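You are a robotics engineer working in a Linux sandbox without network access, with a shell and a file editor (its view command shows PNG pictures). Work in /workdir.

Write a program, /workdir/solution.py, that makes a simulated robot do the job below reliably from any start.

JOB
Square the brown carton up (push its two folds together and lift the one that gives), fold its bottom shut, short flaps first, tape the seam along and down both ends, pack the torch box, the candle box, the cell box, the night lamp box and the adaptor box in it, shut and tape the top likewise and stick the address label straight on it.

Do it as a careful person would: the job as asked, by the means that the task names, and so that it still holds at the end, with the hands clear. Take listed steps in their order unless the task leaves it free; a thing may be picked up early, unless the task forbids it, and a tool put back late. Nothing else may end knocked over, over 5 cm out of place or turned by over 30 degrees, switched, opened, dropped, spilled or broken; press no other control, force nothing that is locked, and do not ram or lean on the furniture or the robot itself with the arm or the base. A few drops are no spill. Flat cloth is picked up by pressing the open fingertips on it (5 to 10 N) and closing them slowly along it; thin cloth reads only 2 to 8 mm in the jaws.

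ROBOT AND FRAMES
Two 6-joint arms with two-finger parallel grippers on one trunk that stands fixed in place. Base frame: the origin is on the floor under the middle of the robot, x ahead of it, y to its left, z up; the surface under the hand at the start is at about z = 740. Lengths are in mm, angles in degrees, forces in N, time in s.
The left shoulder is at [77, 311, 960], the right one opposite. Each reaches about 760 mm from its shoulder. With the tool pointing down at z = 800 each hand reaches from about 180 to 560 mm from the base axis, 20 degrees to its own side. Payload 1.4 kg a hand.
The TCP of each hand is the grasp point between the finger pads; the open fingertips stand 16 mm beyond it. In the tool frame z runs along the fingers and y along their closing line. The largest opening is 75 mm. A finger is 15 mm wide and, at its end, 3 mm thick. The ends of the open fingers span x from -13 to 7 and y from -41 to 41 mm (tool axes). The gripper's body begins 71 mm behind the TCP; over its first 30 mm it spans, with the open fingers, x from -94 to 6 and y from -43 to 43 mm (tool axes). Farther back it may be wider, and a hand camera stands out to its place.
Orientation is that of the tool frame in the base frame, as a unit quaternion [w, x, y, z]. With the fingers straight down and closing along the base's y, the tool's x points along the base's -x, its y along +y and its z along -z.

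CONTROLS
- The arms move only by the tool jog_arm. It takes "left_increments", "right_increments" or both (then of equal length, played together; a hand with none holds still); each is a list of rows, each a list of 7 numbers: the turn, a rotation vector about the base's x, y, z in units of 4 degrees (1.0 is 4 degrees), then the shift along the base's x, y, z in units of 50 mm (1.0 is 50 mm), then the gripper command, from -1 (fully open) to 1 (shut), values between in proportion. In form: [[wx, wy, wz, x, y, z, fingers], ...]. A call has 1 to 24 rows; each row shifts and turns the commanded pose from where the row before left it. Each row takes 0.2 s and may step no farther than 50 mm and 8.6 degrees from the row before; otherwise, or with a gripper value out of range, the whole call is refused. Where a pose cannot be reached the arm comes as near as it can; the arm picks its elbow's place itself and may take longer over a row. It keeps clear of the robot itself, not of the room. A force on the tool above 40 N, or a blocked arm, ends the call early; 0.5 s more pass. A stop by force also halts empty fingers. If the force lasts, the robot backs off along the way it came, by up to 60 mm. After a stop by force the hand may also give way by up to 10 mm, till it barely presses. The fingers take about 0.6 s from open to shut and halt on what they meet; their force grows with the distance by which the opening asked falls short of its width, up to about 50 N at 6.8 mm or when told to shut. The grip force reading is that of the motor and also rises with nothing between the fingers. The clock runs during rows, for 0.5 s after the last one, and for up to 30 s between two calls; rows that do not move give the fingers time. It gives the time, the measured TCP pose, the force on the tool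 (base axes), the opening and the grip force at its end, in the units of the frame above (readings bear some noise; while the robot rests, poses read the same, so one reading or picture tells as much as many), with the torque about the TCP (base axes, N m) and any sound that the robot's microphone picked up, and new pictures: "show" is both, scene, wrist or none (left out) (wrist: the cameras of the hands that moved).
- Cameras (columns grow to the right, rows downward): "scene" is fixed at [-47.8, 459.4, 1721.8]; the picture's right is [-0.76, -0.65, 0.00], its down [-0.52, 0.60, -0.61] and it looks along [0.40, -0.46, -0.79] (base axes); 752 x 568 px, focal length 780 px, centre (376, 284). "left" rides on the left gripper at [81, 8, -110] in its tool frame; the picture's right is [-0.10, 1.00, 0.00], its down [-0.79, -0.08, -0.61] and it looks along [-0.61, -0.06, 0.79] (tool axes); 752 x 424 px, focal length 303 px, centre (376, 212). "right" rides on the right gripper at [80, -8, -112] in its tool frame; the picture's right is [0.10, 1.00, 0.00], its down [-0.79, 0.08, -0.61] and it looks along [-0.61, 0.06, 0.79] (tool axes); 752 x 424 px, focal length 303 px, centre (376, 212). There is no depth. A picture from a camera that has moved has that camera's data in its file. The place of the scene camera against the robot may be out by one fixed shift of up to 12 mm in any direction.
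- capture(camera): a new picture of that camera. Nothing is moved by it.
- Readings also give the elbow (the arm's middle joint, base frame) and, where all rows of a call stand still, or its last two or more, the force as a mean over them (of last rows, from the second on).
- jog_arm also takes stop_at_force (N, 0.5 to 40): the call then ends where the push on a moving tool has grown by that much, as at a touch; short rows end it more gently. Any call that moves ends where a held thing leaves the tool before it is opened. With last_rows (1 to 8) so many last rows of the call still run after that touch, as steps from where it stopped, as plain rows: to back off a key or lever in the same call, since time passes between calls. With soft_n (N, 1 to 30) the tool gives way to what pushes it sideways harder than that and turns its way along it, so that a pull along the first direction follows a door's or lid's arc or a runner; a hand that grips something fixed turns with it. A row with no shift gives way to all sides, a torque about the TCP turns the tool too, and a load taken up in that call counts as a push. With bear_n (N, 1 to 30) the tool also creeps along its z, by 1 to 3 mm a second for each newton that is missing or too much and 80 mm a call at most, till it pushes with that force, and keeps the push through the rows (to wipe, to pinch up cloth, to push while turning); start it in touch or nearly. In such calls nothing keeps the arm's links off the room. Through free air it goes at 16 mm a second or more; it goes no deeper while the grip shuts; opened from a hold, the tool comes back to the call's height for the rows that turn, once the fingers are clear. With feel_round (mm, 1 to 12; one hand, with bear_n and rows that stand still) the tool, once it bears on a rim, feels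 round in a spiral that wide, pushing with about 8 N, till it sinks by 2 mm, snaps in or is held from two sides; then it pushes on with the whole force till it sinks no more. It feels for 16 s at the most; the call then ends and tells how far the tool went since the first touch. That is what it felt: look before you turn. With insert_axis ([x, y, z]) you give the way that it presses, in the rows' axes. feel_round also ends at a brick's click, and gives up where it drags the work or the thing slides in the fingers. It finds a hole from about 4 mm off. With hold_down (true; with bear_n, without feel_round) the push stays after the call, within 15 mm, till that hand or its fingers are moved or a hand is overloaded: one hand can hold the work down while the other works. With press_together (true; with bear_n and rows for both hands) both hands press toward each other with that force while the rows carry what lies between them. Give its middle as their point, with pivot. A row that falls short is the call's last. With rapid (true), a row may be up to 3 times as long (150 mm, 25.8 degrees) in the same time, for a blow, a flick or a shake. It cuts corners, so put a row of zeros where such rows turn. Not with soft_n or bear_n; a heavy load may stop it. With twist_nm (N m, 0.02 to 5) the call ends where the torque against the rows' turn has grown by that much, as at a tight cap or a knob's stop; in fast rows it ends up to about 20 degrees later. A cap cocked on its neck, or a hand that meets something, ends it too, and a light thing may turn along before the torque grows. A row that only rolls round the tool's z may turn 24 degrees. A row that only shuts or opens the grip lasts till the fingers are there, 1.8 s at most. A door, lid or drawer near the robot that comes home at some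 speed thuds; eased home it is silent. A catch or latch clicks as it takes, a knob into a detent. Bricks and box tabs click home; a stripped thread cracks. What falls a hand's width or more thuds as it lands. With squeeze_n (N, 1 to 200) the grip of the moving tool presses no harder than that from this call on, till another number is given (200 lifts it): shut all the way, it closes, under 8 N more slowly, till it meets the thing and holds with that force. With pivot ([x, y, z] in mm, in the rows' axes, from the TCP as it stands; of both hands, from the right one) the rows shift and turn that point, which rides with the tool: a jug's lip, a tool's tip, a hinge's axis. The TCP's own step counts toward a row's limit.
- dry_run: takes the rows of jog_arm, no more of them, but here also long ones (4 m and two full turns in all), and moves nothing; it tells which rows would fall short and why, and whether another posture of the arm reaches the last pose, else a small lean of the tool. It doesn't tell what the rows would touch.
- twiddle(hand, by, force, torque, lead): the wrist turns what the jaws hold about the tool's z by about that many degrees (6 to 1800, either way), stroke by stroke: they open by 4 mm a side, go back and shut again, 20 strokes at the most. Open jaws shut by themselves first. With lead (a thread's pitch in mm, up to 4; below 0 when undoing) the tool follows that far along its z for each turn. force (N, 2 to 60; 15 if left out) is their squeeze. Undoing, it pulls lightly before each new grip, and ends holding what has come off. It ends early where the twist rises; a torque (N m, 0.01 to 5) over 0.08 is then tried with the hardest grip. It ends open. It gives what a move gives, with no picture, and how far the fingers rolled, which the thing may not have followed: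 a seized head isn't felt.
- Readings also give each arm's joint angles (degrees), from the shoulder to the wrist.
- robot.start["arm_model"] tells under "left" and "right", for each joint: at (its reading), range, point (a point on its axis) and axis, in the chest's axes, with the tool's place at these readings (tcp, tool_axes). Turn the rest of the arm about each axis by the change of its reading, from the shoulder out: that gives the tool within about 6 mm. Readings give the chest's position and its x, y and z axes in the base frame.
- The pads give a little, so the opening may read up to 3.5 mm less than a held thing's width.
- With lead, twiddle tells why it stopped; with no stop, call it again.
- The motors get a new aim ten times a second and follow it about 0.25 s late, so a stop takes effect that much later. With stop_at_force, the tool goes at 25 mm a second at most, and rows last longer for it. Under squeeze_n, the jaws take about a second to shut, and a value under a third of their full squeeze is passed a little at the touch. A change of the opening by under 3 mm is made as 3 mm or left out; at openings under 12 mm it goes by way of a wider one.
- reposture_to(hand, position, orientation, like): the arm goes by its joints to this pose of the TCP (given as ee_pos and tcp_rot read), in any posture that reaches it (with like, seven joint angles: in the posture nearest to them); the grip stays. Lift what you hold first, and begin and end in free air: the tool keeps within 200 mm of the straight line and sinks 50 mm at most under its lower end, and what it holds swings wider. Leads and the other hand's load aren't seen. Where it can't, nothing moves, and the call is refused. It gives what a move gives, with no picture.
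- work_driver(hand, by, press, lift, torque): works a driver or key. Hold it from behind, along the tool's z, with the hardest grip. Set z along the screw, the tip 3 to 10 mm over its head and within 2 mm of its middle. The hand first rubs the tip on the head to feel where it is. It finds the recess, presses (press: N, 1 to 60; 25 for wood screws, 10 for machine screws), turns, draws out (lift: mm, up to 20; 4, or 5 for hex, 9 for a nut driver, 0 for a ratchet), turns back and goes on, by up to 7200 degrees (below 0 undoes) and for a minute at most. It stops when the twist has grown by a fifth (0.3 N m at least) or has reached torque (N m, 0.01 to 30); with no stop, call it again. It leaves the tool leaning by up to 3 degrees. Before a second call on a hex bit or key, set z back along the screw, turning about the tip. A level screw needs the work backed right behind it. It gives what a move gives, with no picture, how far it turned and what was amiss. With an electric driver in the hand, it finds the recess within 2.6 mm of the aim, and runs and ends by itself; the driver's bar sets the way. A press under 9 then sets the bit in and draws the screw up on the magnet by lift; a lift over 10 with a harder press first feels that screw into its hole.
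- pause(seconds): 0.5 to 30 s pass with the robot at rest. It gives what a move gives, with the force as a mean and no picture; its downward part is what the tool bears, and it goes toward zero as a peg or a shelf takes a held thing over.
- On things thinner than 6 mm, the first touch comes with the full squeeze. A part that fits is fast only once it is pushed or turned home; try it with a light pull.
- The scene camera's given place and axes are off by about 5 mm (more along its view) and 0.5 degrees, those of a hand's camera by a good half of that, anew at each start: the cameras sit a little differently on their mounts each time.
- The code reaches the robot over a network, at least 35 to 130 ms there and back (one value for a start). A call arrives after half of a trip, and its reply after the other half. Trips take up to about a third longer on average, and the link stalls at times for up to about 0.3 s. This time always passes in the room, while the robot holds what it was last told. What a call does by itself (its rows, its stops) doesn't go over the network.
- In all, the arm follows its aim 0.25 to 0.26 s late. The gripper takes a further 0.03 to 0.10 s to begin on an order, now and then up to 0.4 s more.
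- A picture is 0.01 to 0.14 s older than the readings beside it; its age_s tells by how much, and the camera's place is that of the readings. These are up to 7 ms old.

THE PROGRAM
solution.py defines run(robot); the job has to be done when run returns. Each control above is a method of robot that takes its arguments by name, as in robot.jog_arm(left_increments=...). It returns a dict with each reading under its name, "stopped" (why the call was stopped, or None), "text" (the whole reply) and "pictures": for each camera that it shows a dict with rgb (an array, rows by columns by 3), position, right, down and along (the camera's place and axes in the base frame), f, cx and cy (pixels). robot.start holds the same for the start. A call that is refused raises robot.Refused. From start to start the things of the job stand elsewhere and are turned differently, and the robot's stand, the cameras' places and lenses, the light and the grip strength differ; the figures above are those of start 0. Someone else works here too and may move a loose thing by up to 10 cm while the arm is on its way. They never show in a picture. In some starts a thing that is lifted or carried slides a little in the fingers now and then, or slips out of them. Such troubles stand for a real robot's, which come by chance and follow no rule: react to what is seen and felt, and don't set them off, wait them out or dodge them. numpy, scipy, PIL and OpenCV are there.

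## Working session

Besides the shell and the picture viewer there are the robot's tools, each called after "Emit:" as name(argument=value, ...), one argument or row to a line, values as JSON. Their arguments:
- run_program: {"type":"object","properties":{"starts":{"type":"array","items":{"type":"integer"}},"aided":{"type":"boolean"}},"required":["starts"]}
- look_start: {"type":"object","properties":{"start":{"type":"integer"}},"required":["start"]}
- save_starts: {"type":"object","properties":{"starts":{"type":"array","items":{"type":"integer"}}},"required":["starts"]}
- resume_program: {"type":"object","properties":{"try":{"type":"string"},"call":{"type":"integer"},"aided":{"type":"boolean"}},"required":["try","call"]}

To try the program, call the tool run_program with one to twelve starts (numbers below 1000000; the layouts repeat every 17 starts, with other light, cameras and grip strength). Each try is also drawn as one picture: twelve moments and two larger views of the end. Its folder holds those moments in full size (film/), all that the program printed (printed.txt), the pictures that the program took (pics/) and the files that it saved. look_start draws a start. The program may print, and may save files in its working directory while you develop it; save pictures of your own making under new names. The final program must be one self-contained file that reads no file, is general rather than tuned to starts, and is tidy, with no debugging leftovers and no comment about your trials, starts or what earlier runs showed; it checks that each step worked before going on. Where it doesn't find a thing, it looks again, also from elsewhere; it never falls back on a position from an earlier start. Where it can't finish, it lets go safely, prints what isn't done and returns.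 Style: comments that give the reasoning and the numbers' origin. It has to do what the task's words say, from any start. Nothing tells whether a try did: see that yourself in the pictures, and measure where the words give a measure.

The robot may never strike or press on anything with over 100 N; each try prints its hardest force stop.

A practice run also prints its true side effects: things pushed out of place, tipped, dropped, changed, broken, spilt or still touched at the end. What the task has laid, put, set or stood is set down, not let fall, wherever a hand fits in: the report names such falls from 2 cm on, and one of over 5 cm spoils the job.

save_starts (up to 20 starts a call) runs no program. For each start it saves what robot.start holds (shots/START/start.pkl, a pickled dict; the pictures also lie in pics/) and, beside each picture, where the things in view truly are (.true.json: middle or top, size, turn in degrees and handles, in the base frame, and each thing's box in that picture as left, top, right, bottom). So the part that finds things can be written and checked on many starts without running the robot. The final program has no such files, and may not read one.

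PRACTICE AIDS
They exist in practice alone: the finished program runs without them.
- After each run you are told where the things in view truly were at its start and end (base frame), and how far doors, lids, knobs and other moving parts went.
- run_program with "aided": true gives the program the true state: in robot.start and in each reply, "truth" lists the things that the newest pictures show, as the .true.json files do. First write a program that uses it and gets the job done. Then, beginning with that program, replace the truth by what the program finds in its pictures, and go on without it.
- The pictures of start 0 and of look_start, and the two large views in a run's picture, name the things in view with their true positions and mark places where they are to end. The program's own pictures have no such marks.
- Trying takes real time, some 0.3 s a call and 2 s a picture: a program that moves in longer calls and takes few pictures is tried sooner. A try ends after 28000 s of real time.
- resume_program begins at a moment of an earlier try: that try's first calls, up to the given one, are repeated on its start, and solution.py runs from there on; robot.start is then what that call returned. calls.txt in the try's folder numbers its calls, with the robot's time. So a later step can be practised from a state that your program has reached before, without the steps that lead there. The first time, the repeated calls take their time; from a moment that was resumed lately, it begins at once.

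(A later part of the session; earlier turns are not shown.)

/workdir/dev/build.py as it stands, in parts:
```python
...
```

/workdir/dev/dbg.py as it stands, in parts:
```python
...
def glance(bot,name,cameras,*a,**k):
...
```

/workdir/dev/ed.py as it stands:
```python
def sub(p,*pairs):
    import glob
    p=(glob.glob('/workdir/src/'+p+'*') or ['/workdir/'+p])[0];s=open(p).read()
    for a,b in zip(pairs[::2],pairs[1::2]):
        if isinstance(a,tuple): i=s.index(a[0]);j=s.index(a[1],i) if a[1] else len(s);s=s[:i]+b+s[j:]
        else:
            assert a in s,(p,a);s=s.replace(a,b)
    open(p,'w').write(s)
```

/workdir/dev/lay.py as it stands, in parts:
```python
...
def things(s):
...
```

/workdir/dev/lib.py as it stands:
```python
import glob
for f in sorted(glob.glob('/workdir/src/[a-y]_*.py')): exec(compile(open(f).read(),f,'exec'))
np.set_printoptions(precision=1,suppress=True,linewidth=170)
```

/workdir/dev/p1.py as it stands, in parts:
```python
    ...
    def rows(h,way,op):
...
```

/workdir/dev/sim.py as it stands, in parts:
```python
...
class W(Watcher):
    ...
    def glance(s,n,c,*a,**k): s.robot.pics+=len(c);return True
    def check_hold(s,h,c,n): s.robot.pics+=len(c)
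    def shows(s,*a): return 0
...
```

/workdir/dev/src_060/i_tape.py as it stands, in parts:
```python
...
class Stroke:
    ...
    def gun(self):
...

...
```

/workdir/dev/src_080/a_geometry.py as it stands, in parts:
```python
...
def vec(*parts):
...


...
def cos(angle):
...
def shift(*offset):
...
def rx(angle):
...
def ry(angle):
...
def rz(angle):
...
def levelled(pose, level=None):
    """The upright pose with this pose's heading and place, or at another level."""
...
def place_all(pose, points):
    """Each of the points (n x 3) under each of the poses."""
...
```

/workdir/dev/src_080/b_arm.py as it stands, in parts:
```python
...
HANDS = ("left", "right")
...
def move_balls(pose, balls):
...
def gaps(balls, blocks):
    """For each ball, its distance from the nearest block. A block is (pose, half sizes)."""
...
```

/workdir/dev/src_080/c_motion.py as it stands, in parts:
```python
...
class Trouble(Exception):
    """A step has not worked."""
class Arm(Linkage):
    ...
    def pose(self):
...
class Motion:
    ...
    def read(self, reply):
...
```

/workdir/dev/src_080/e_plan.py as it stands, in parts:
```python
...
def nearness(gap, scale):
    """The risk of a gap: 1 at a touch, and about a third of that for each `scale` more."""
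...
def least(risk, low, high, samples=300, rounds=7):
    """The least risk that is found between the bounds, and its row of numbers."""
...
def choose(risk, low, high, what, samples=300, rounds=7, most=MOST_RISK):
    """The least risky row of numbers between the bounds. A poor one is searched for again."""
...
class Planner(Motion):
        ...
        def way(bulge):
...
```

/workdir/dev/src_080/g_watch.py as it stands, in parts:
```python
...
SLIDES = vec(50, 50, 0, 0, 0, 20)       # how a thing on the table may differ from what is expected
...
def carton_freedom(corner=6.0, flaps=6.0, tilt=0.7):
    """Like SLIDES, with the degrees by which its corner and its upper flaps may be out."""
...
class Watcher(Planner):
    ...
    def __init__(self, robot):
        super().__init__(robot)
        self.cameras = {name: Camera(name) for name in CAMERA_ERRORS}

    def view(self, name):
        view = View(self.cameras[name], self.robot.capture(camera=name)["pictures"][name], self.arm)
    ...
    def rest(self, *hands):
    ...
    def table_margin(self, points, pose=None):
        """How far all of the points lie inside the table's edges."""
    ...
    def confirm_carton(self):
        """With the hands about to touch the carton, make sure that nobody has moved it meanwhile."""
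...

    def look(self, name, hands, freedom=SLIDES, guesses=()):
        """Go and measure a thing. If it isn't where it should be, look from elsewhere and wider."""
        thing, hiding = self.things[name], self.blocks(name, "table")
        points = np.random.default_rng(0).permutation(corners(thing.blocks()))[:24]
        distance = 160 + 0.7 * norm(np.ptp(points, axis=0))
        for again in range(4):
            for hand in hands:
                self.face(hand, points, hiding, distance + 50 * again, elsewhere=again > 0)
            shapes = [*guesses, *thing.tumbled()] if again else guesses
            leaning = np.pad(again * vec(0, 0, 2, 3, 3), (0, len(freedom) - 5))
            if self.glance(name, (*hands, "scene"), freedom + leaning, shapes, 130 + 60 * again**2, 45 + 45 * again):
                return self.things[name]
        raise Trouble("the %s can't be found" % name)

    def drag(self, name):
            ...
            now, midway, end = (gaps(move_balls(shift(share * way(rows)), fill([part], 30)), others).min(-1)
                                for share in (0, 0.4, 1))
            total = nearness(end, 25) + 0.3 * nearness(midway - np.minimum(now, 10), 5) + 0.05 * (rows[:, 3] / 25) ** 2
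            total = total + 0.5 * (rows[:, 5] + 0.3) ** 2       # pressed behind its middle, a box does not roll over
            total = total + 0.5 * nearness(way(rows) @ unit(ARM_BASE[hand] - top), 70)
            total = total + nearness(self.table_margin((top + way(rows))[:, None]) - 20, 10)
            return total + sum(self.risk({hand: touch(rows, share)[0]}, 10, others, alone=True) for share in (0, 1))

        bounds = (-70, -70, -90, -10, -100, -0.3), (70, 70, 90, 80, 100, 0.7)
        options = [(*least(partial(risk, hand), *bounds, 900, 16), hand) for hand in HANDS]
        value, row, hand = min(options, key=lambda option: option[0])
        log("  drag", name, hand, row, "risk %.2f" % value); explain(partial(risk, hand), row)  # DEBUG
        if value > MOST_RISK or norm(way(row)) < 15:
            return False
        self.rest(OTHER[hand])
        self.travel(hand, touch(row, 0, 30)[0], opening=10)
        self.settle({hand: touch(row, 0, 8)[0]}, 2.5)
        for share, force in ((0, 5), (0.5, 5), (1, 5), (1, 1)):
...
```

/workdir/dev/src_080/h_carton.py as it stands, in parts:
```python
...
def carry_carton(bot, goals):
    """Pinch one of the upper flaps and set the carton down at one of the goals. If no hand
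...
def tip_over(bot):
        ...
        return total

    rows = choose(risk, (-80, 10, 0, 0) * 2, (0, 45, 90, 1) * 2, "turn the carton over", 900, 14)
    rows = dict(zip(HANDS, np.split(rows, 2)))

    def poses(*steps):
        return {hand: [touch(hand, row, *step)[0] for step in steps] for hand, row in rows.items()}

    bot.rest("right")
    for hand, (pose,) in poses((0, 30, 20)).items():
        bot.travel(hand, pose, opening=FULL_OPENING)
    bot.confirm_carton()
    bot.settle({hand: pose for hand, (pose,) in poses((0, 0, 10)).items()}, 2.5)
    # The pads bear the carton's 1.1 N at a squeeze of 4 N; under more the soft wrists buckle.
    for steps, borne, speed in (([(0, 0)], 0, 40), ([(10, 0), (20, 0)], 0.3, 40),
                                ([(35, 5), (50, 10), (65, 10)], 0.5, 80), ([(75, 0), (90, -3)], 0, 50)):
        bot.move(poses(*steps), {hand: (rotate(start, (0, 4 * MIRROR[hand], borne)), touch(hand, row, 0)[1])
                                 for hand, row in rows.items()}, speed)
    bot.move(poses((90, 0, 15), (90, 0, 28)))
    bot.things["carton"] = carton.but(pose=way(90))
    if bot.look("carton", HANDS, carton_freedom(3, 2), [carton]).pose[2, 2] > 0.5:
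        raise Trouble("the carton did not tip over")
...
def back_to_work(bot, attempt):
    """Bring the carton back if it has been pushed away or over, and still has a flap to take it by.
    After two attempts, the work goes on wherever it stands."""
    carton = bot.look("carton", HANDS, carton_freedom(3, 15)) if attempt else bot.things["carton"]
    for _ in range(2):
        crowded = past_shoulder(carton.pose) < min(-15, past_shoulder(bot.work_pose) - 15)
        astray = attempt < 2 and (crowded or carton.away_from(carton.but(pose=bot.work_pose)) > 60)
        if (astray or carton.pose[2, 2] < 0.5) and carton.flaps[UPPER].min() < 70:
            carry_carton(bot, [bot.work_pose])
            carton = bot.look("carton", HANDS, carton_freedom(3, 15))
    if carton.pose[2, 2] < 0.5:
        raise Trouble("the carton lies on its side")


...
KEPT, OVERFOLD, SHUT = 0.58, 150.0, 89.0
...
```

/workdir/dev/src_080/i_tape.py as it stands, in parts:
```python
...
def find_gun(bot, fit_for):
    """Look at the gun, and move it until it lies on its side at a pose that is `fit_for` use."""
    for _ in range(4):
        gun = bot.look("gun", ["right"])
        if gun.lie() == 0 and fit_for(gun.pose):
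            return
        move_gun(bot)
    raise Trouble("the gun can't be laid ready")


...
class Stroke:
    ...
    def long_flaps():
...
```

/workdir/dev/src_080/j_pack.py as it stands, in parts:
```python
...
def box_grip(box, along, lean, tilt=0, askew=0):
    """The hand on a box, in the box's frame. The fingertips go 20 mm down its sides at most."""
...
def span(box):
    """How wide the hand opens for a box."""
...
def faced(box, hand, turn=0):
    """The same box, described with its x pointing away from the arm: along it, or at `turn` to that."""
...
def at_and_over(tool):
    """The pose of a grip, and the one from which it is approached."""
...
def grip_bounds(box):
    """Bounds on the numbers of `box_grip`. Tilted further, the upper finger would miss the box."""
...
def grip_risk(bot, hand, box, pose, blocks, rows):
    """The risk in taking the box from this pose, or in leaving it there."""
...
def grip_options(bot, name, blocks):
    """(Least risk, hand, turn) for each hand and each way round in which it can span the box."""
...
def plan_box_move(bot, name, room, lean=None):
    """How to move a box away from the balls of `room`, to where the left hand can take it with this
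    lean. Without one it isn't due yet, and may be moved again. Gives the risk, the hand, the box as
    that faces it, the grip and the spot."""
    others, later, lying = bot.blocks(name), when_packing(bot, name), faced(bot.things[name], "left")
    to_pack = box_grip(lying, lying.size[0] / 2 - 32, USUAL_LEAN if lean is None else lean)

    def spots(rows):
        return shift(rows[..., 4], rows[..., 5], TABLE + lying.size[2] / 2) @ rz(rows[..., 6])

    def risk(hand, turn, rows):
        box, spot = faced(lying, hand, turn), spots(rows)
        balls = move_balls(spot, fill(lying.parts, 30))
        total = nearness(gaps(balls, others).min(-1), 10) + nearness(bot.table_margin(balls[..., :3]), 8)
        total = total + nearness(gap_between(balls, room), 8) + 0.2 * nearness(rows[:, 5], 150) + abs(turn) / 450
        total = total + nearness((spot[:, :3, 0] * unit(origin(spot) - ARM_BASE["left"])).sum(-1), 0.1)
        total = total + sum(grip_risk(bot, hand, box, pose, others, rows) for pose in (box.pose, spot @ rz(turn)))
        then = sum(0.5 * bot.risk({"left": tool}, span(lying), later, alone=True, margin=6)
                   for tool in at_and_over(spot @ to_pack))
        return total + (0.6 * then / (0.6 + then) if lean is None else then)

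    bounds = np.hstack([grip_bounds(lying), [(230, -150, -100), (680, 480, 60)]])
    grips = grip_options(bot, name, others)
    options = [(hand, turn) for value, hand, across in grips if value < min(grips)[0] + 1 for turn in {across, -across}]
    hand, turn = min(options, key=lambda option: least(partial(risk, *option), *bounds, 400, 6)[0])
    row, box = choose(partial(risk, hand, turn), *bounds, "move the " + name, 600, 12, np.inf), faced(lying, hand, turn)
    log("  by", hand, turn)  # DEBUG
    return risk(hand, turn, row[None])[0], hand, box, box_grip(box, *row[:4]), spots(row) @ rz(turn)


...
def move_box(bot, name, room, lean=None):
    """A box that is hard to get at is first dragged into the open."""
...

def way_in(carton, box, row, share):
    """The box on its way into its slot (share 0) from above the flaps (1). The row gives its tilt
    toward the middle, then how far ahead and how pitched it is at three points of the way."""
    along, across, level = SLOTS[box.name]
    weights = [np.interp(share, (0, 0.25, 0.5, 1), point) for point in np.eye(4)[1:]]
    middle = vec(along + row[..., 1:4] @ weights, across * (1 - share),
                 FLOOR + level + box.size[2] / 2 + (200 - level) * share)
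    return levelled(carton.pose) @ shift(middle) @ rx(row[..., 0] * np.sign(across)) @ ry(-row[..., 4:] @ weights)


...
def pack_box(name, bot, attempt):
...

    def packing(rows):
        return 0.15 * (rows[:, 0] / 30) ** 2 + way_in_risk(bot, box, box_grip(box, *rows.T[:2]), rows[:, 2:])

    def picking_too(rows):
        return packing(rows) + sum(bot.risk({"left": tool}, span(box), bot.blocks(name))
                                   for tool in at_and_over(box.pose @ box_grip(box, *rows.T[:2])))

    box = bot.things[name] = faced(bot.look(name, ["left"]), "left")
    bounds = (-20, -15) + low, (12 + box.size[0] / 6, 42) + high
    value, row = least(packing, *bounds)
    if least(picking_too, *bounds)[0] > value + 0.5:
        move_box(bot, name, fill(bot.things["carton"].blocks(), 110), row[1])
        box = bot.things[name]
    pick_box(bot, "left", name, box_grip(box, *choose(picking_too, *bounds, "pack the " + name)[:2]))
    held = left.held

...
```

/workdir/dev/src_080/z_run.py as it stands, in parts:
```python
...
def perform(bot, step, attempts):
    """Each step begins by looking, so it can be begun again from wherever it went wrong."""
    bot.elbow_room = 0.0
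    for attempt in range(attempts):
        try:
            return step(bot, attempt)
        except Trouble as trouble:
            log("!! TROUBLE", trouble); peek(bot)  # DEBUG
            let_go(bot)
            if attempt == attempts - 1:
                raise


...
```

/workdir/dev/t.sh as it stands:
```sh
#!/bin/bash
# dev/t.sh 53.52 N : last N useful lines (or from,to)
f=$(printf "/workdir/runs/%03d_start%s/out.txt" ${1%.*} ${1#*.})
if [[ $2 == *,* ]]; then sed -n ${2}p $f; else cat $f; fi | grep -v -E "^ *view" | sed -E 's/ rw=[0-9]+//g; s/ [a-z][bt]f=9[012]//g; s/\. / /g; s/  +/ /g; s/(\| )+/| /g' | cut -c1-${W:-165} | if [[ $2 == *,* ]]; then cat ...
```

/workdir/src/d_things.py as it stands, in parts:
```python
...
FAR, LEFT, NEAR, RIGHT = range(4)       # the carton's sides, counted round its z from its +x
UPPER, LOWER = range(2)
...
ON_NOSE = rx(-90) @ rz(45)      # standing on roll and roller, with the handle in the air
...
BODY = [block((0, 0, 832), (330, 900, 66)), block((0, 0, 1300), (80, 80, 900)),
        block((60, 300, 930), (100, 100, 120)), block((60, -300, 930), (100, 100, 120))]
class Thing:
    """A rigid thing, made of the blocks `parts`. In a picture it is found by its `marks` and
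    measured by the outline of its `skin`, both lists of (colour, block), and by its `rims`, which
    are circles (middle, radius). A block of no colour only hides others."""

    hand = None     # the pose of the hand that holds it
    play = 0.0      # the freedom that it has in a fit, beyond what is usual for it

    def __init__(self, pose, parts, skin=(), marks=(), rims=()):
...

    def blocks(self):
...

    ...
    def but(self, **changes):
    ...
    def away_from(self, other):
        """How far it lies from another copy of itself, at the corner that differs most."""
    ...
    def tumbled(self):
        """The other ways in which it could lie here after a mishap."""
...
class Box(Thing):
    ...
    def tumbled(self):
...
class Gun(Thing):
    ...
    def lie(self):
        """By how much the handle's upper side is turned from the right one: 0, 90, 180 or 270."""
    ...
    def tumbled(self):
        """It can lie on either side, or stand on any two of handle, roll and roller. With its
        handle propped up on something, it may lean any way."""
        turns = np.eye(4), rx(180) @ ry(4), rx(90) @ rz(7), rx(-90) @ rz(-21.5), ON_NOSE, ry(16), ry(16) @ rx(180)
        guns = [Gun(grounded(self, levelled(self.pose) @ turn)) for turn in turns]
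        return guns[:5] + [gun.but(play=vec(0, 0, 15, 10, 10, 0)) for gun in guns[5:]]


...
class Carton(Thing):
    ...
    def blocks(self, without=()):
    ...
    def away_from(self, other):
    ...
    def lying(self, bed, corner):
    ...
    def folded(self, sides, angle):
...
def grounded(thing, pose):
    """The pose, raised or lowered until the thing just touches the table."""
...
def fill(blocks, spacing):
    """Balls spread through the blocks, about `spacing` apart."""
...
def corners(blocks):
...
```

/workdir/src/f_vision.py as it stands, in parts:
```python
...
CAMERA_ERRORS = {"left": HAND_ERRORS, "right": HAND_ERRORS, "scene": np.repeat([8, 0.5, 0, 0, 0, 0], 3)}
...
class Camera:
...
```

```bash
cd /workdir; export OMP_NUM_THREADS=1 OPENBLAS_NUM_THREADS=1; python - <<'E'
exec(open('/workdir/dev/ed.py').read())
sub('d_', '''        turns = np.eye(4), rx(180) @ ry(4), rx(90) @ rz(7), rx(-90) @ rz(-21.5), ON_NOSE, ry(16), ry(16) @ rx(180)
        guns = [Gun(grounded(self, levelled(self.pose) @ turn)) for turn in turns]
        return guns[:5] + [gun.but(play=vec(0, 0, 15, 10, 10, 0)) for gun in guns[5:]]
''','''        def lying(*turns):
            return [Gun(grounded(self, levelled(self.pose) @ turn)) for turn in turns]

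        return (lying(np.eye(4), rx(180) @ ry(4), rx(90) @ rz(7), rx(-90) @ rz(-21.5), ON_NOSE)
                + [gun.but(play=vec(0, 0, 15, 10, 10, 0)) for gun in lying(ry(17) @ rx(-16), ry(17) @ rx(196))])
''', '''handle propped up on something, it may lean any way."""
''','''handle propped up on something, it may lean any way."""
''')
sub('i_', '''        gun = bot.look("gun", ["right"])
        if gun.lie() == 0 and fit_for(gun.pose):''','''        gun = bot.look("gun", ["right"], SLIDES, bot.things["gun"].tumbled())
        if gun.pose[2, 2] > cos(10) and fit_for(gun.pose):''', "until it lies on its side at a pose", "until it lies flat on its side at a pose")
E
W=150 dev/t.sh 80.208 66,135; echo ....;  W=150 dev/t.sh 80.208 166,232 | grep -v "^ *[0-9]\+ \["; W=150 dev/t.sh 80.208 622,645; echo; W=150 dev/t.sh 80.205 255,300
```

```text
 see #144 carton 0.82 [443 32 746.] -94.0 c 1.6 [-0 0 1 0.]
 slid [-125.1 20.9 8 ]
 pin 0.5 7.0 -1.7 2.5
 #155 
 table -0.3 [-2.8 -1.3 4.9]
 meet [ 0 -3 1.5] [-3.9 -2.1 0.6]
 meet [-0.4 -5.8 1.1] [-1.8 -6.9 2.4]
 13 [ 9 -10 -2.] 42.3 [ 1 -7 -2.] 2.5
 25 [13 -9 -2.] 42.3 [ 2 -6 -2.] 2.7
 36 [ 8 1 10.] 42.0 [-0 -3 -3.] 3.0
 #170 
 see #179 carton 0.89 [452 39 758.] -92.6 c 11.0 [0 0 0 0.]
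 plan stand the carton [445.7 -1.5 -38 ] risk 0.43
 why risk10:14 | |
 plan square up [ 5.4 0.4 0 25.5 -27.4] risk 0.06
 see #184 carton 0.92 [446 38 759.] -90.2 c 12.3 [-0 -1 -0 1.]
!! TROUBLE the carton has been moved
 #185 
 see #194 carton 0.85 [450 39 758.] -92.3 c 11.7 [-0 -1 -0 1.]
 plan stand the carton [446.9 1.9 -37.3] risk 0.43
 why risk10:13 | |
 plan square up [ 3.6 1.5 0 25.9 -30.6] risk 0.06
 see #199 carton 0.94 [447 39 759.] -90.0 c 12.6 [ 1 -2 0 2.]
 24 [ 7 7 15.] 42.0 [ 2 -7 0.] 2.5
 37 [4 4 8.] 42.0 [ 0 -5 -1.] 2.0
 50 [ 6 -4 16.] 40.8 [ 2 -6 4.] 2.0
 62 [ 9 -6 -0.] 45.0 [ -1 -11 7.] 2.0
 75 [ 11 -10 -12.] 52.2 [ -4 -15 9.] 2.0
 87 [ 11 -12 -21.] 59.4 [ -4 -18 15.] 3.2
 >> 212 stopped in row 7 (right hand): the held thing left the tool; the commanded pose is now the measured one
!! TROUBLE stopped in row 7 (right hand): the held thing left the tool; the commanded pose is now the measured one
 #215 
 see #224 carton 0.77 [450 52 755.] -93.4 c 9.3 [-0 -1 -0 1.]
 plan stand the carton [446.4 0.4 -37.4] risk 0.43
 why risk10:13 | |
 plan square up [ 7.8 0.5 0 25.1 -30.2] risk 0.06
 see #229 carton 0.93 [444 56 756.] -91.1 c 10.4 [-0 -3 0 2.]
!! TROUBLE the carton has been moved
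 #230 
 see #239 carton 0.85 [449 55 756.] -93.6 c 10.4 [-0 -3 0 2.]
 plan stand the carton [446 -0.5 -37.7] risk 0.43
 why risk10:14 | |
 plan move the torch box [ 3.4 0.2 -0.6 0 233.9 33.8 -76 ] risk 0.86
 why risk10:14 risk150:34 | palm:-2 |
 by left 0
 see #243 torch box 0.86 [357 347 759.] -51.0
 width 37.5
 plan square up [ 7.2 0 0 23.5 -31.3] risk 0.06
 see #260 carton 0.94 [441 56 757.] -91.2 c 11.2 [-0 -3 1 3.]
!! TROUBLE the carton has been moved
 #261 
 see #270 carton 0.77 [449 55 757.] -93.5 c 10.7 [-0 -3 1 3.]
 plan stand the carton [446.2 1.3 -37.6] risk 0.42
 why risk10:13 | |
 plan square up [ 8.3 2.6 0 23.2 -30.9] risk 0.06
 see #275 carton 0.94 [444 56 756.] -91.0 c 10.5 [-0 -4 1 3.]
!! TROUBLE the carton has been moved
 #276 
....
 plan square up [ 9.2 2.6 0 23.7 -31.1] risk 0.06
 see #335 carton 0.94 [443 57 757.] -90.9 c 10.9 [ 3 -8 1 5.]
!! TROUBLE the carton has been moved
 #336 
 see #345 carton 0.80 [447 55 756.] -93.7 c 10.3 [ 3 -8 1 5.]
 plan stand the carton [444.9 0.4 -37.6] risk 0.43
 why risk10:14 | |
 plan square up [ 8 0.6 0 22.2 -32.2] risk 0.06
 see #350 carton 0.93 [445 56 755.] -91.1 c 10.5 [ 3 -8 1 6.]
 >> 359 stopped in row 3 (right hand): the held thing left the tool; the commanded pose is now the measured one
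!! TROUBLE stopped in row 3 (right hand): the held thing left the tool; the commanded pose is now the measured one
 #362 
 see #371 carton 0.76 [444 79 754.] -95.4 c 8.6 [ 3 -8 1 5.]
 plan stand the carton [446.5 1.5 -37.7] risk 0.43
 why risk10:14 | |
 plan move the cell box [ 9.6 32.7 0.7 0.1 587.3 326.8 -2.1] risk 0.29
 by left 0
 see #375 cell box 0.80 [596 311 752.] 3.6
 width 48.0
 plan square up [ 11.6 1.7 0 22.1 -24.5] risk 0.06
 see #391 carton 0.94 [438 80 754.] -93.1 c 8.7 [ 2 -8 1 5.]
!! TROUBLE the carton has been moved
 #392 
 see #401 carton 0.79 [445 81 754.] -95.0 c 8.1 [ 2 -8 1 5.]
 plan stand the carton [447.2 1.8 -37.3] risk 0.43
 why risk10:13 | |
 plan square up [ 12 3.3 0 22.2 -25 ] risk 0.06
 see #406 carton 0.84 [439 81 753.] -93.8 c 7.6 [ 2 -9 1 5.]
 #422 
 see #430 carton 0.79 [449 98 777.] -95.1 c 26.5 [ 2 -8 1 5.]
 plan stand the carton [446.1 -0.6 -37.8] risk 0.43
 why risk10:14 | |
 plan move the cell box [ -5 29 0.2 0.2 565.9 331.3 -1 ] risk 0.53
 why risk8:9 | |
 by left 0
 see #434 cell box 0.79 [587 328 752.] -2.2
 width 48.0
 plan square up [ 12 0.5 0 25.7 -26.3] risk 0.07
 see #448 carton 0.88 [445 99 775.] -92.7 c 25.3 [ 5 -9 2 4.]
!! TROUBLE the carton has been moved
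 #449 
 see #458 carton 0.73 [447 98 775.] -95.0 c 25.3 [ 5 -9 2 4.]
 plan stand the carton [445.9 -1.3 -37.9] risk 0.43
 why risk10:14 | |
 plan move the cell box [ 0.3 38.2 0.6 -1.8 599.8 333.2 3.4] risk 0.60
 why risk8:10 | |
 by left 0
 see #1165 carton 0.83 [455 94 791.] -24.8 c 92.4 [90 99 90 91.]
 see #1168 feeder 0.90 [ 529 -236 815.] -14.0
 plan take the label [54.1 23.6 0.5] risk 0.20
 see #1172 feeder 0.71 [ 525 -233 815.] -13.7
 shows white 0.00 [ 0 42.]
== 16 laying the label on call 1185 t=1907 cpu=243
 see #1189 carton 0.78 [446 98 793.] -24.5 c 92.0 [90 99 90 88.]
!! TROUBLE the carton has been moved
 #1190 
 see #1195 carton 0.95 [455 93 791.] -24.9 c 91.9 [90 99 90 90.]
 see #1200 carton 0.77 [452 95 793.] -24.8 c 93.7 [90 98 90 89.]
 plan press the label on [ 6.2 4.6 97 ] risk 0.12
 #1209 
== 17 pressing the label down call 1210 t=1942 cpu=245
 plan press the label on [ 0 7.8 -97.6] risk 0.08
 see #1225 label 0.90 [456 93 846.] -24.8
 see #1228 carton 0.92 [459 94 791.] -24.3 c 91.0 [90 99 90 90.]
 label at [-3.5 -1.1 54.5] -0.5
== end call 1228 t=1974 cpu=246

 #471 
 truth tilt None
 (-137.5, -22, 45) [-136 -0.5 -21.9] -0.2 rip
 (-137.5, -20, 45) [-136.2 -0.5 -20.5] 0.1 
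 (-125.5, -20, 45) [-122.7 -3.6 -18.4] -0.2 rip
 (-125.5, -35, 45) [-122.9 1.3 -26.5] 0.9 
 (-125.5, -50, 45) [-122.7 2.3 -39.8] 1.2 rip
 #477 
 (-150.5, -45, 56) [-152.5 0.7 -47.1] -0.1 
 (-160.5, 20, 75) [-162.7 1.9 19.8] 0.3 
 (-160.5, 60, 75) [-161.8 3.6 59.4] 0.5 snap
 (-160.5, 100, 75) [-161.2 3.2 102.3] 0.6 
 see #486 carton 0.90 [434 34 864.] -33.5 c 87.3 [90 54 90 95.]
!! TROUBLE the tape does not hold the flaps
 #487 
 see #506 carton 0.89 [435 33 864.] -33.1 c 87.5 [ 90 88 81 103.]
 see #509 gun 0.96 [ 276 -229 769.] -65.5
 see #512 gun 0.90 [ 275 -229 769.] -65.0
 see #518 carton 0.89 [435 33 864.] -33.1 c 87.6 [ 90 89 82 104.]
 held gun [-0.3 -0.7 3.9] [-0 2 -0.9] 7.7
 see #522 gun 0.73 [ 574 -50 1220.] -60.1
 see #522 gun 0.68 [ 571 -55 1219.] -41.2
 (150.5, 0, 85) [151.8 -0.1 2.5] -0.1 
 plan hold the carton [-70 0 0 -2.5 31.2 0 ] risk 0.01
 see #527 carton 0.82 [434 33 866.] -33.3 c 87.9 [ 90 88 82 104.]
 hold [-98.5 0.4 -4.3]
 #532 
 (137.5, -47, 85) [138.2 -1.1 -46.2] 0.1 
 (121.5, -47, 85) [119 -0.6 -52.2] -0.3 
 (121.5, -26, 85) [119.1 -3 -36.7] -1.1 rip
 (121.5, -5, 85) [119.1 -2.9 -16.1] -1.2 
 (104, 18, 75) [106.8 2.3 17 ] 0.1 rip
 (104, 12.0, 72) [92.6 5.2 12.8] 0.4 
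 (80, 12.0, 72) [83.5 3.6 12.8] 0.3 rip
 (60, 12.0, 72) [60.5 2.5 12.7] 0.0 
 #541 
 truth tilt None
 plan hold the carton [-20 55 33.3 0 45 -15.8] risk 0.12
 (20, 12.0, 62) [19.1 3.5 12.7] 0.4 rip
 (-25, 12.0, 55) [-28 3 12.7] 0.1 rip
 (-60, 12.0, 55) [-60 0.6 12.9] 0.1 rip
```

```bash
cd /workdir; export OMP_NUM_THREADS=1 OPENBLAS_NUM_THREADS=1; python dev/gl.py 80.208:270,275 80.205:486; grep -v DEBUG src/i_tape.py | sed -n '/^def long_flaps/,$p;' | head -70;  grep -v DEBUG src/i_tape.py | sed -n '/^def tape_seam/,$p;'; grep -n "confirm_carton" src/*; sed -n 1,8p runs/080_start208/out.txt | cut -c1-250
```

```text
80.208 True see #270 carton 0.77 [449. 55. 757.] -93.5 c 10.7 [-0. -3. 1. 3.]
80.208 True see #275 carton 0.94 [444. 56. 756.] -91.0 c 10.5 [-0. -4. 1. 3.]
80.205 True see #486 carton 0.90 [434. 34. 864.] -33.5 c 87.3 [90. 54. 90. 95.]
def tape_seam(bot, attempt):
    """Lay a strip, and see that it holds the flaps shut. If it would not stick, the true gun may
    be tilted; so later strips are laid with a little tilt either way."""
    def long_flaps():
        carton = bot.things["carton"]
        guesses = [carton.folded((LEFT, RIGHT), angle) for angle in (KEPT * SHUT, 90)]
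        return bot.look("carton", ["left"], carton_freedom(3, 10), guesses).flaps[UPPER, [LEFT, RIGHT]]

    back_to_work(bot, attempt)
    take_gun(bot)
    long_flaps()
    if not Stroke(bot, (0, 0, 2.5, -2.5)[attempt % 4]).run():
        raise Trouble("the tape has a gap")
    if long_flaps().min() < 70:
        raise Trouble("the tape does not hold the flaps")
    bot.rest("left")


src/g_watch.py:211:    def confirm_carton(self):
src/h_carton.py:300:        bot.confirm_carton()
src/h_carton.py:354:    bot.confirm_carton()
src/h_carton.py:405:    bot.confirm_carton()
src/h_carton.py:562:        bot.confirm_carton()
src/i_tape.py:265:        bot.confirm_carton()
src/k_label.py:77:    bot.confirm_carton()
gauge [0. 0. 0.] 0.0 [ 2.6  0.6 -0.6 -3.   1.4 -0.6] [-2.2  0.5  0.4  5.  -0.5 -1.4]
   see #43 carton 0.96 [360. -40. 746.] -104.7 c 2.0 [0. 0. 0. 0.]
   see #43 board 0.92 [742.  98. 873.] 0.8
   see #43 table 0.68 [532. -98. 740.] -1.3
   see #43 gun 0.99 [ 315. -437.  769.] -2.5
   see #43 feeder 0.99 [ 529. -233.  815.] -13.9
   see #43 torch box 0.93 [356. 345. 759.] -51.7
   see #43 candle box 0.99 [372. 209. 755.] -8.8
```

View /tmp/m.png

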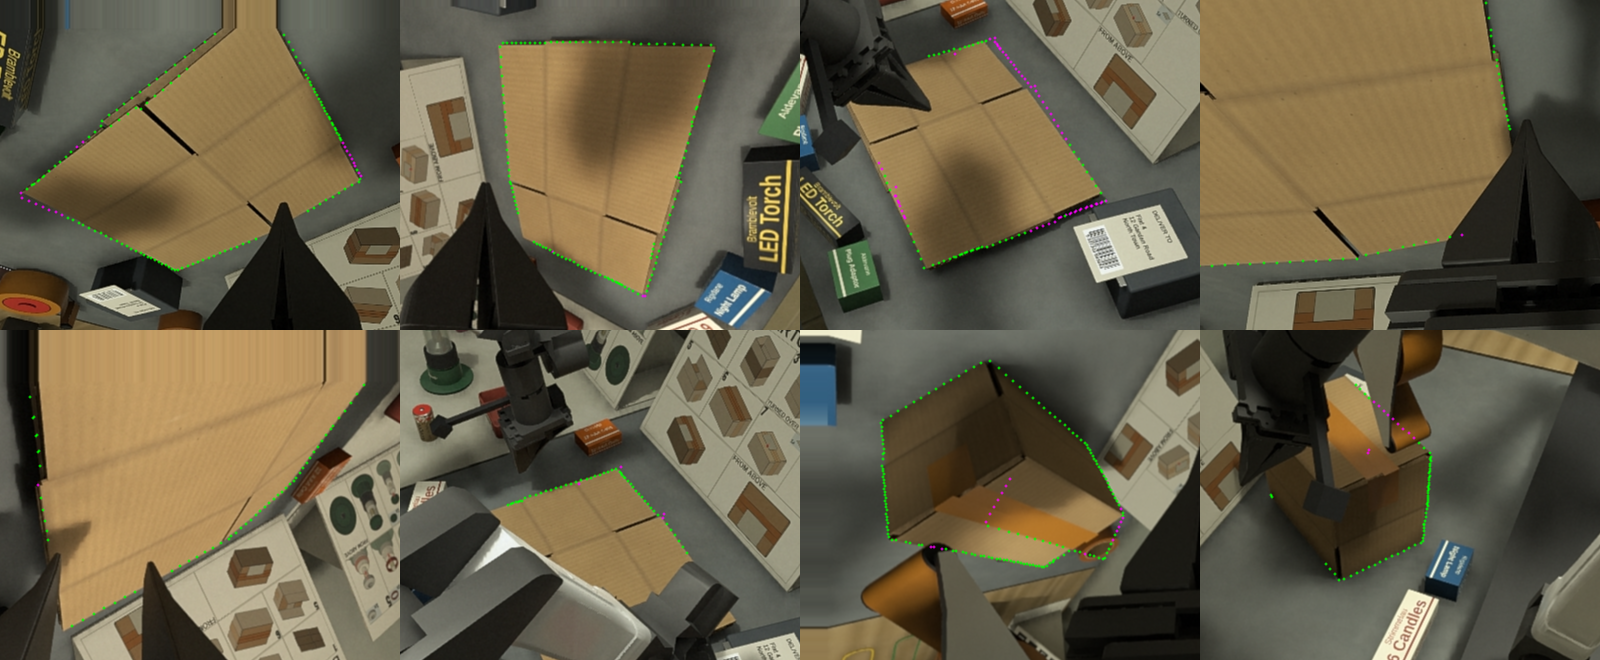

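```bash
cd /workdir; export OMP_NUM_THREADS=1 OPENBLAS_NUM_THREADS=1; grep -v DEBUG src/e_plan.py | sed -n '/^class Planner/,/def way_to/p'; sed -n 40,80p dev/sim.py; nproc
```

```text
class Planner(Motion):
    """Motion that keeps clear of the things on the table."""

    def __init__(self, robot):
        super().__init__(robot)
        self.things = {}
        self.picked_from = self.gun_home = self.work_pose = self.to_pack = self.label_grip = None

    def blocks(self, *without):
        return [b for name, thing in self.things.items() if name not in without for b in thing.blocks()]

    def carried(self):
        return [(arm.pose @ pose, half) for arm in self.arm.values() if arm.held for pose, half in arm.held.blocks()]

    def balls(self, hand):
        arm = self.arm[hand]
        return arm.balls(arm.q, arm.width, arm.load)

    def arm_risk(self, balls, blocks, touched=()):
        """The risk for one arm among blocks. Only the fingers may meet those that are `touched`."""
        gap, body = gaps(balls, near(blocks, balls)), gaps(balls[..., FINGER_COUNT:, :], BODY)
        gap[..., HAND_COUNT:ARM_COUNT] -= self.elbow_room
        body[..., UPPER_ARM.start - FINGER_COUNT:UPPER_ARM.stop - FINGER_COUNT] = 100
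        gap[..., FINGER_COUNT:] = np.minimum(gap[..., FINGER_COUNT:], body)
        rest = balls[..., FINGER_COUNT:ARM_COUNT, :]
        rest = np.minimum(gaps(rest, touched), rest[..., 2] - rest[..., 3] - TABLE)
        gap[..., FINGER_COUNT:ARM_COUNT] = np.minimum(gap[..., FINGER_COUNT:ARM_COUNT], rest)
        # The scales grow with the error in where each part truly is.
        parts = np.split(gap, [FINGER_COUNT, HAND_COUNT, ARM_COUNT], -1)
        return sum(nearness(p.min(-1), scale) for p, scale in zip(parts, (2, 4, 7, 5)) if p.size)

    def refusal(self, joints, opening, pushes={}, alone=False):
        """The risk that the robot won't go there. It judges the commands, not the true poses."""
        total, balls = 0, []
        for hand, arm in self.arm.items():
            if hand in joints:
                q = joints[hand] + arm.lead(joints[hand], pushes.get(hand, NO_PUSH))
                balls.append(sparse(np.delete(arm.ideal.balls(q, opening[hand]), UPPER_ARM, -2)))
                total = total + nearness(gaps(balls[-1], BODY).min(-1) - 8, 3) + nearness(arm.ideal.spare(q), 2)
            elif not alone:
                balls.append(sparse(arm.ideal.balls(arm.ideal.joints(arm.command)[0], arm.opening)))
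        return total if alone else total + nearness(gap_between(*balls), 4)

    def risk(self, tools, opening, blocks, touched=(), load={}, alone=False, margin=0, pushes={}):
        """The risk with the hands at these poses. A hand that isn't named stays, unless `alone`."""
        opening = opening if isinstance(opening, dict) else dict.fromkeys(tools, opening)
        total, joints, balls = 0, {}, {}
        for hand, tool in tools.items():
            joints[hand], spare = self.arm[hand].joints(tool)
            balls[hand] = self.arm[hand].balls(joints[hand], opening[hand], load.get(hand)) + (0, 0, 0, margin)
            total = total + nearness(spare - 3, 3) + self.arm_risk(balls[hand], blocks, touched)
            # Stretched out, and most of all with its upper arm level, the arm strays by centimetres.
            total = total + 0.25 * above(-joints[hand][..., 2], -STRETCHED, 5) + nearness(85 - joints[hand][..., 1], 4)
        if not alone:
            pair = [sparse(balls[h] if h in balls else self.balls(h)) for h in HANDS]
            total = total + nearness(gap_between(*pair), 5)
        return total + self.refusal(joints, opening, pushes, alone)

    def way_to(self, hand, end):
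    P={n:t.pose for n,t in pickle.load(open(f'/tmp/040_start{i}.pkl','rb'))[0].items()} if not os.path.exists(f'/workdir/dev/lay/{i}.pkl') else pickle.load(open(f'/workdir/dev/lay/{i}.pkl','rb'))
    b.things={n:Carton(p,2.) if n=='carton' else Box(n,p) if n in BOXES else Gun(p) if n=='gun' else globals()[n+'_at'](p) for n,p in P.items()};return b
def opt(k,d): return int(sys.argv[sys.argv.index(k)+1]) if k in sys.argv else d
def one(i):
    global OUT;OUT=open(f'/tmp/sim_{i}.txt','w');t0=time.time();k0=opt('--from',0);b=pickle.load(open(f'/tmp/sim_{i}_{k0}.pkl','rb')) if k0 else world(i);end='ok'
    try:
        for k,(n,f,_) in list(enumerate(STEPS))[k0:opt('--to',99)]:
            log('==',k,n,'t=%.0f cpu=%.0f'%(b.robot.t,time.time()-t0));f(b,0);pickle.dump(b,open(f'/tmp/sim_{i}_{k+1}.pkl','wb'))
    except Trouble as e: end=f'{k} {n}: {e}'
    except Exception: end=traceback.format_exc()[-700:]
    L=open(f'/tmp/sim_{i}.txt').read().split('\n');bad=[re.sub(r'\[.*\]','',l).strip()[5:]+' ('+L[j+1].strip()[4:90]+')' if 'plan' in l else l[:90] for j,l in enumerate(L) if '!!' in l or ' risk ' in l and float(l.split()[-1])>opt('--over',8)/10]
    builtins.print(i,end,'sim %.0fs calls %d pics %d cpu %.0fs'%(b.robot.t,b.robot.n,b.robot.pics,time.time()-t0),*['\n     '+x for x in bad],flush=True)
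import re
if __name__=='__main__': Pool(2).map(one,[int(a) for a in sys.argv[1].split(',')],1)
1
```

```bash
cd /workdir; export OMP_NUM_THREADS=1 OPENBLAS_NUM_THREADS=1; python - <<'E'
exec(open('/workdir/dev/ed.py').read())
sub('d_', """    play = 0.0      # the freedom""", """    proof = 0.0     # the share of its outline that met an edge in the last pictures
    play = 0.0      # the freedom""")
sub('g_', ('''    def confirm_carton(self):''','''    def check_hold'''), '''    def confirm_carton(self):
        """With the hands about to touch the carton, make sure that nobody has moved it meanwhile.
        The cameras can disagree by a centimetre. So a clearly better proven measurement replaces
        the old one, and more is put up with after each alarm."""
        before = self.things["carton"]
        if self.glance("carton", CAMERA_ERRORS, carton_freedom(1, 2)):
            seen = self.things["carton"]
            better = seen.proof > before.proof + 0.07
            if seen.away_from(before) > 12 + 10 * better + 5 * self.alarms:
                self.alarms += 1
                raise Trouble("the carton has been moved")
            if better:
                before.pose, before.corner = seen.pose, seen.corner
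        self.things["carton"] = before

''', """        self.cameras = {name: Camera(name) for name in CAMERA_ERRORS}
""", """        self.cameras = {name: Camera(name) for name in CAMERA_ERRORS}
        self.alarms = 0     # how often in this step the carton has seemed to be moved
""", "def look(self, name, hands, freedom=SLIDES, guesses=()):", "def look(self, name, hands, freedom=SLIDES, guesses=(), elsewhere=False):",
"elsewhere=again > 0)", "elsewhere or again > 0)",
"""        bounds = (-70, -70, -90, -10, -100, -0.3), (70, 70, 90, 80, 100, 0.7)
""", """        # Leaning any further, the fingers touch with their slippery backs, not with their rubber tips.
        bounds = (-70, -70, -90, -10, -100, -0.3), (70, 70, 90, 47, 100, 0.7)
""")
sub('z_', "    bot.elbow_room = 0.0\n", "    bot.elbow_room, bot.alarms = 0.0, 0\n")
sub('i_', '''    def long_flaps():
        carton = bot.things["carton"]
        guesses = [carton.folded((LEFT, RIGHT), angle) for angle in (KEPT * SHUT, 90)]
        return bot.look("carton", ["left"], carton_freedom(3, 10), guesses).flaps[UPPER, [LEFT, RIGHT]]
''','''    def long_flaps(elsewhere=False):
        carton = bot.things["carton"]
        guesses = [carton.folded((LEFT, RIGHT), angle) for angle in (KEPT * SHUT, 90)]
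        return bot.look("carton", ["left"], carton_freedom(3, 10), guesses, elsewhere).flaps[UPPER, [LEFT, RIGHT]]
''','''    if long_flaps().min() < 70:
''','''    # From one place, something brown behind the carton may pass for a flap that stands up.
    if long_flaps().min() < 70 and long_flaps(elsewhere=True).min() < 70:
''')
sub('h_', "astray = attempt < 2 and", "astray = attempt % 4 < 2 and",
"    After two attempts, the work goes on wherever it stands.", "    Two attempts in four are made wherever it stands.")
sub('j_', '''        return total + (0.6 * then / (0.6 + then) if lean is None else then)
''','''        if lean is not None:
            return total + then
        again = np.minimum(then, grip_risk(bot, hand, box, spot @ rz(turn), later, rows))
        return total + 0.5 * then / (0.5 + then) + 0.8 * again / (1.5 + again)
''', '''lean. Without one it isn't due yet, and may be moved again. Gives the risk, the hand, the box as
    that faces it, the grip and the spot."""''', '''lean. Without one it isn't due yet, and it is nearly as good if it can be moved again then.
    Gives the risk, the hand, the box as that faces it, the grip and the spot."""''',
'''def way_in(carton, box, row, share):''', '''def fetch_from_behind(bot, name):
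    """If it is the carton that keeps the hands from a box, set that aside while the box is moved."""
    carton, others = bot.things["carton"], bot.blocks("carton", name)
    value, hand, turn = min(grip_options(bot, name, others))
    if min(grip_options(bot, name, bot.blocks(name)))[0] < value + 0.7:
        return
    box, shape = faced(bot.things[name], hand, turn), carton.but(pose=np.eye(4))
    grip = box_grip(box, *least(partial(grip_risk, bot, hand, box, box.pose, others), *grip_bounds(box))[1])

    def aside(rows):
        return shift(rows[..., 0], rows[..., 1], 0) @ carton.pose @ rz(rows[..., 2])

    def risk(rows):
        at = aside(rows)
        total = nearness(gaps(move_balls(at, fill(shape.blocks(), 60)), bot.blocks("carton") + BODY).min(-1), 8)
        total = total + nearness(bot.table_margin(place_all(at, 0.7 * corners(shape.blocks()))), 6)
        for tool in at_and_over(box.pose @ grip):
            tools = {hand: np.broadcast_to(tool, at.shape)}
            total = total + bot.risk(tools, span(box), shape.but(pose=at).blocks(), alone=True, margin=10)
        return total + 0.1 * ((rows / (100, 100, 40)) ** 2).sum(-1)

    goal = aside(choose(risk, (-130, -250, -60), (60, 150, 60), "set the carton aside"))
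    bot.to_pack = carton.but(pose=bot.work_pose)
    carry_carton(bot, [goal])
    bot.look("carton", HANDS, carton_freedom(3, 15))
    move_box(bot, name, fill(bot.to_pack.blocks(), 60))
    back_to_work(bot, 1)
    bot.rest("right")


def way_in(carton, box, row, share):''',
'''    bot.rest("right")
    bot.to_pack = bot.things["carton"]
    left, low''','''    bot.rest("right")
    bot.look(name, ["left"])
    if attempt:
        fetch_from_behind(bot, name)
    bot.to_pack = bot.things["carton"]
    left, low''', '''faced(bot.look(name, ["left"]), "left")''', '''faced(bot.things[name], "left")''')
E
sed -n '/^def debug_run/,$p' dev/dbg.py; cat dev/mkstate.py; (time python dev/sim.py 7,16 --to 11 --over 12) 2>&1 | cut -c1-170
```

```text
def debug_run(robot,first=0,last=99,S=None,tries=9):
    spy=Spy(robot);t0=time.process_time();end='all done'
    if S:
        a=Motion.anchor;Motion.anchor=lambda *a:None;bot=Watcher(spy);Motion.anchor=a;restore(bot,pickle.loads(base64.b64decode(S)))
    else: bot=Watcher(spy)
    k=-1;name='survey'
    try:
        if not S:
            perform(bot,Watcher.survey,3);t=spy.T.get('brown carton')
            if t:
                c=Carton(np.eye(4),2.);P=shift(*t['centre'][:2],TABLE+CARD)@rz(t['yaw']+90)@np.array([[0,0,-1,0],[-1,0,0,0],[0,1,0,0],[0,0,0,1.]])@shift(-origin(c.wall(RIGHT)))
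                spy.G=P@inverse(bot.things['carton'].pose)
            log('gauge',origin(spy.G),heading(spy.G),*[a.offset for a in bot.arm.values()])
            for n,t in bot.things.items(): judge(bot,n,t)
        for k,(name,step,n) in list(enumerate(STEPS))[first:last]:
            log('== %d %s call %d t=%.0f cpu=%.0f'%(k,name,spy.n,spy.t,time.process_time()-t0));pickle.dump(state(bot),open('state_%d.pkl'%k,'wb'))
            perform(bot,step,min(n,tries))
        pickle.dump(state(bot),open('state_%d.pkl'%(k+1),'wb'));log('== end call %d t=%.0f cpu=%.0f'%(spy.n,spy.t,time.process_time()-t0))
        bot.rest(*HANDS)
    except (Trouble,robot.Refused) as e: end='%d %s: %s'%(k,name,e)
    except Exception: end=traceback.format_exc()[-900:]
    peek(bot);log('END',end)
"""python dev/mkstate.py 53.67 N K : state of the last glance before call N saved as state_K.pkl"""
exec(open('/workdir/dev/rp.py').read())
g=[g for g in glances(runname(sys.argv[1])) if g[0]<=int(sys.argv[2])][-1]
pickle.dump(g[3],open(f'/workdir/runs/{runname(sys.argv[1])}/state_{sys.argv[3]}.pkl','wb'));print(g[:3])
16 ok sim 607s calls 323 pics 128 cpu 93s 
     fold the flaps  risk 1.43 (palm:2 | | | | | | risk0.05:0 | | | | risk2:3) 
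     turn the carton over  risk 1.60 (| | | | | joint:4 finger:-2 |) 
     !! IK tip_over 412 left [ 20.3  65.5  25.8  49.   34.6 -20.4] -7.4 
     pack the cell box  risk 1.68 (rim:2 wall:2 | rim:1 rim:3 rim:1 | | | |) 
     pack the cell box  risk 1.27 (rim:2 wall:2 | rim:1 rim:8 rim:8 | |) 
     move the adaptor box  risk 1.40 (risk150:-84 grip_risk4:5 | | grip_risk4:5 | | | |)
7 ok sim 632s calls 340 pics 132 cpu 94s 
     fold the flaps  risk 1.31 (palm:3 | | | | | | risk0.05:0 | | | |) 
     move the adaptor box  risk 2.30 (risk150:-118 grip_risk4:-1 | | grip_risk4:-1 | | | |)

real	1m34.898s
user	3m2.579s
sys	0m2.748s
```

```bash
cd /workdir; export OMP_NUM_THREADS=1 OPENBLAS_NUM_THREADS=1; python dev/build.py debug --tries 14 --resume 080_start211 8 --to 11; head -3 runs/080_start211/calls.txt
```

```text
resume at call 670
1 0.8 s reposture_to
2 1.6 s reposture_to
3 3.9 s jog_arm
```

Emit:
resume_program(
  try="080_start211",
  call=670,
)

```text
start 211: the program ran to its end; ended at 1521 s after 234 calls; force stops 2, the hardest at 40 N; side effects: none; picture: runs/081_start211/film.png
truly, at the start (base frame, mm): brown carton middle [459.0, -157.0, 742.0], turned -89.0 degrees; torch box middle [555.0, 4.0, 759.0], turned -3.0 degrees; brown carton inside top [414.0, -158.0, 818.0], turned -89.0 degrees; candle box middle [373.0, 42.0, 755.0], turned 155.0 degrees; cell box middle [548.0, 123.0, 752.0], turned 152.0 degrees; night lamp box middle [455.0, 157.0, 760.0], turned -102.0 degrees; adaptor box middle [703.0, 127.0, 760.0], turned -91.0 degrees; address label middle [688.0, -383.0, 815.0], turned -102.0 degrees; lantern hood middle [505.0, 480.0, 874.0], turned -90.0 degrees; leaking battery middle [425.0, 330.0, 771.0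], turned -90.0 degrees; lantern globe middle [505.0, 480.0, 834.0], turned -90.0 degrees; reflector middle [505.0, 480.0, 820.0], turned -90.0 degrees; lamp unit middle [505.0, 480.0, 821.0], turned -90.0 degrees; screw collar middle [505.0, 480.0, 797.0], turned -90.0 degrees; lantern base middle [505.0, 480.0, 766.0], turned -90.0 degrees; brown carton right bottom flap middle [376.0, -343.0, 744.0], turned to -0.0 degrees (shut 90.0, open 0.0)
truly, at the end (base frame, mm): brown carton middle [472.0, 151.0, 792.0], turned -28.0 degrees; torch box middle [454.0, 30.0, 766.0], turned -23.0 degrees; night lamp box middle [468.0, 16.0, 805.0], turned 154.0 degrees; adaptor box middle [517.0, 77.0, 799.0], turned -26.0 degrees; address label middle [688.0, -383.0, 815.0], turned -102.0 degrees; brown carton left top flap middle [340.0, 134.0, 877.0], turned to -1.0 degrees (shut 90.0, open 0.0); lantern hood middle [505.0, 480.0, 874.0], turned -90.0 degrees; brown carton front top flap middle [473.0, 152.0, 881.0], turned to -1.4 degrees (shut 90.0, open 0.0); lantern globe middle [505.0, 480.0, 834.0], turned -90.0 degrees; reflector middle [505.0, 480.0, 820.0], turned -90.0 degrees; lamp unit middle [505.0, 480.0, 821.0], turned -90.0 degrees; brown carton left wall middle [340.0, 134.0, 792.0], turned to 87.4 degrees (shut 90.0, open 0.0); screw collar middle [505.0, 480.0, 797.0], turned -90.0 degrees; red tape gun middle [399.0, -480.0, 769.0], turned -100.0 degrees; brown carton back top flap middle [407.0, 13.0, 881.0], turned to 1.4 degrees (shut 90.0, open 0.0); lantern base middle [505.0, 480.0, 766.0], turned -90.0 degrees
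truly, parts that move: brown carton right bottom flap turns from 90 (shut) to 0 (open) degrees: -0 at the start, -0.4 to 161.2 on the way, 89.9 at the end; brown carton back bottom flap turns from 90 (shut) to 0 (open) degrees: 0 at the start, -6.5 to 90.5 on the way, 90.3 at the end; brown carton right wall turns from 90 (shut) to 0 (open) degrees: 2 at the start, 2 to 134.8 on the way, 87.4 at the end; brown carton back wall turns from 90 (shut) to 0 (open) degrees: 178 at the start, 45.2 to 178 on the way, 92.6 at the end; brown carton front bottom flap turns from 90 (shut) to 0 (open) degrees: 0 at the start, -5.2 to 90.4 on the way, 90.2 at the end; brown carton back top flap turns from 90 (shut) to 0 (open) degrees: 0 at the start, -2.2 to 3.5 on the way, 1.4 at the end; brown carton right top flap turns from 90 (shut) to 0 (open) degrees: -0 at the start, -1.4 to 1.1 on the way, -1.2 at the end; brown carton left bottom flap turns from 90 (shut) to 0 (open) degrees: 0 at the start, 0 to 169.7 on the way, 90.8 at the end
```

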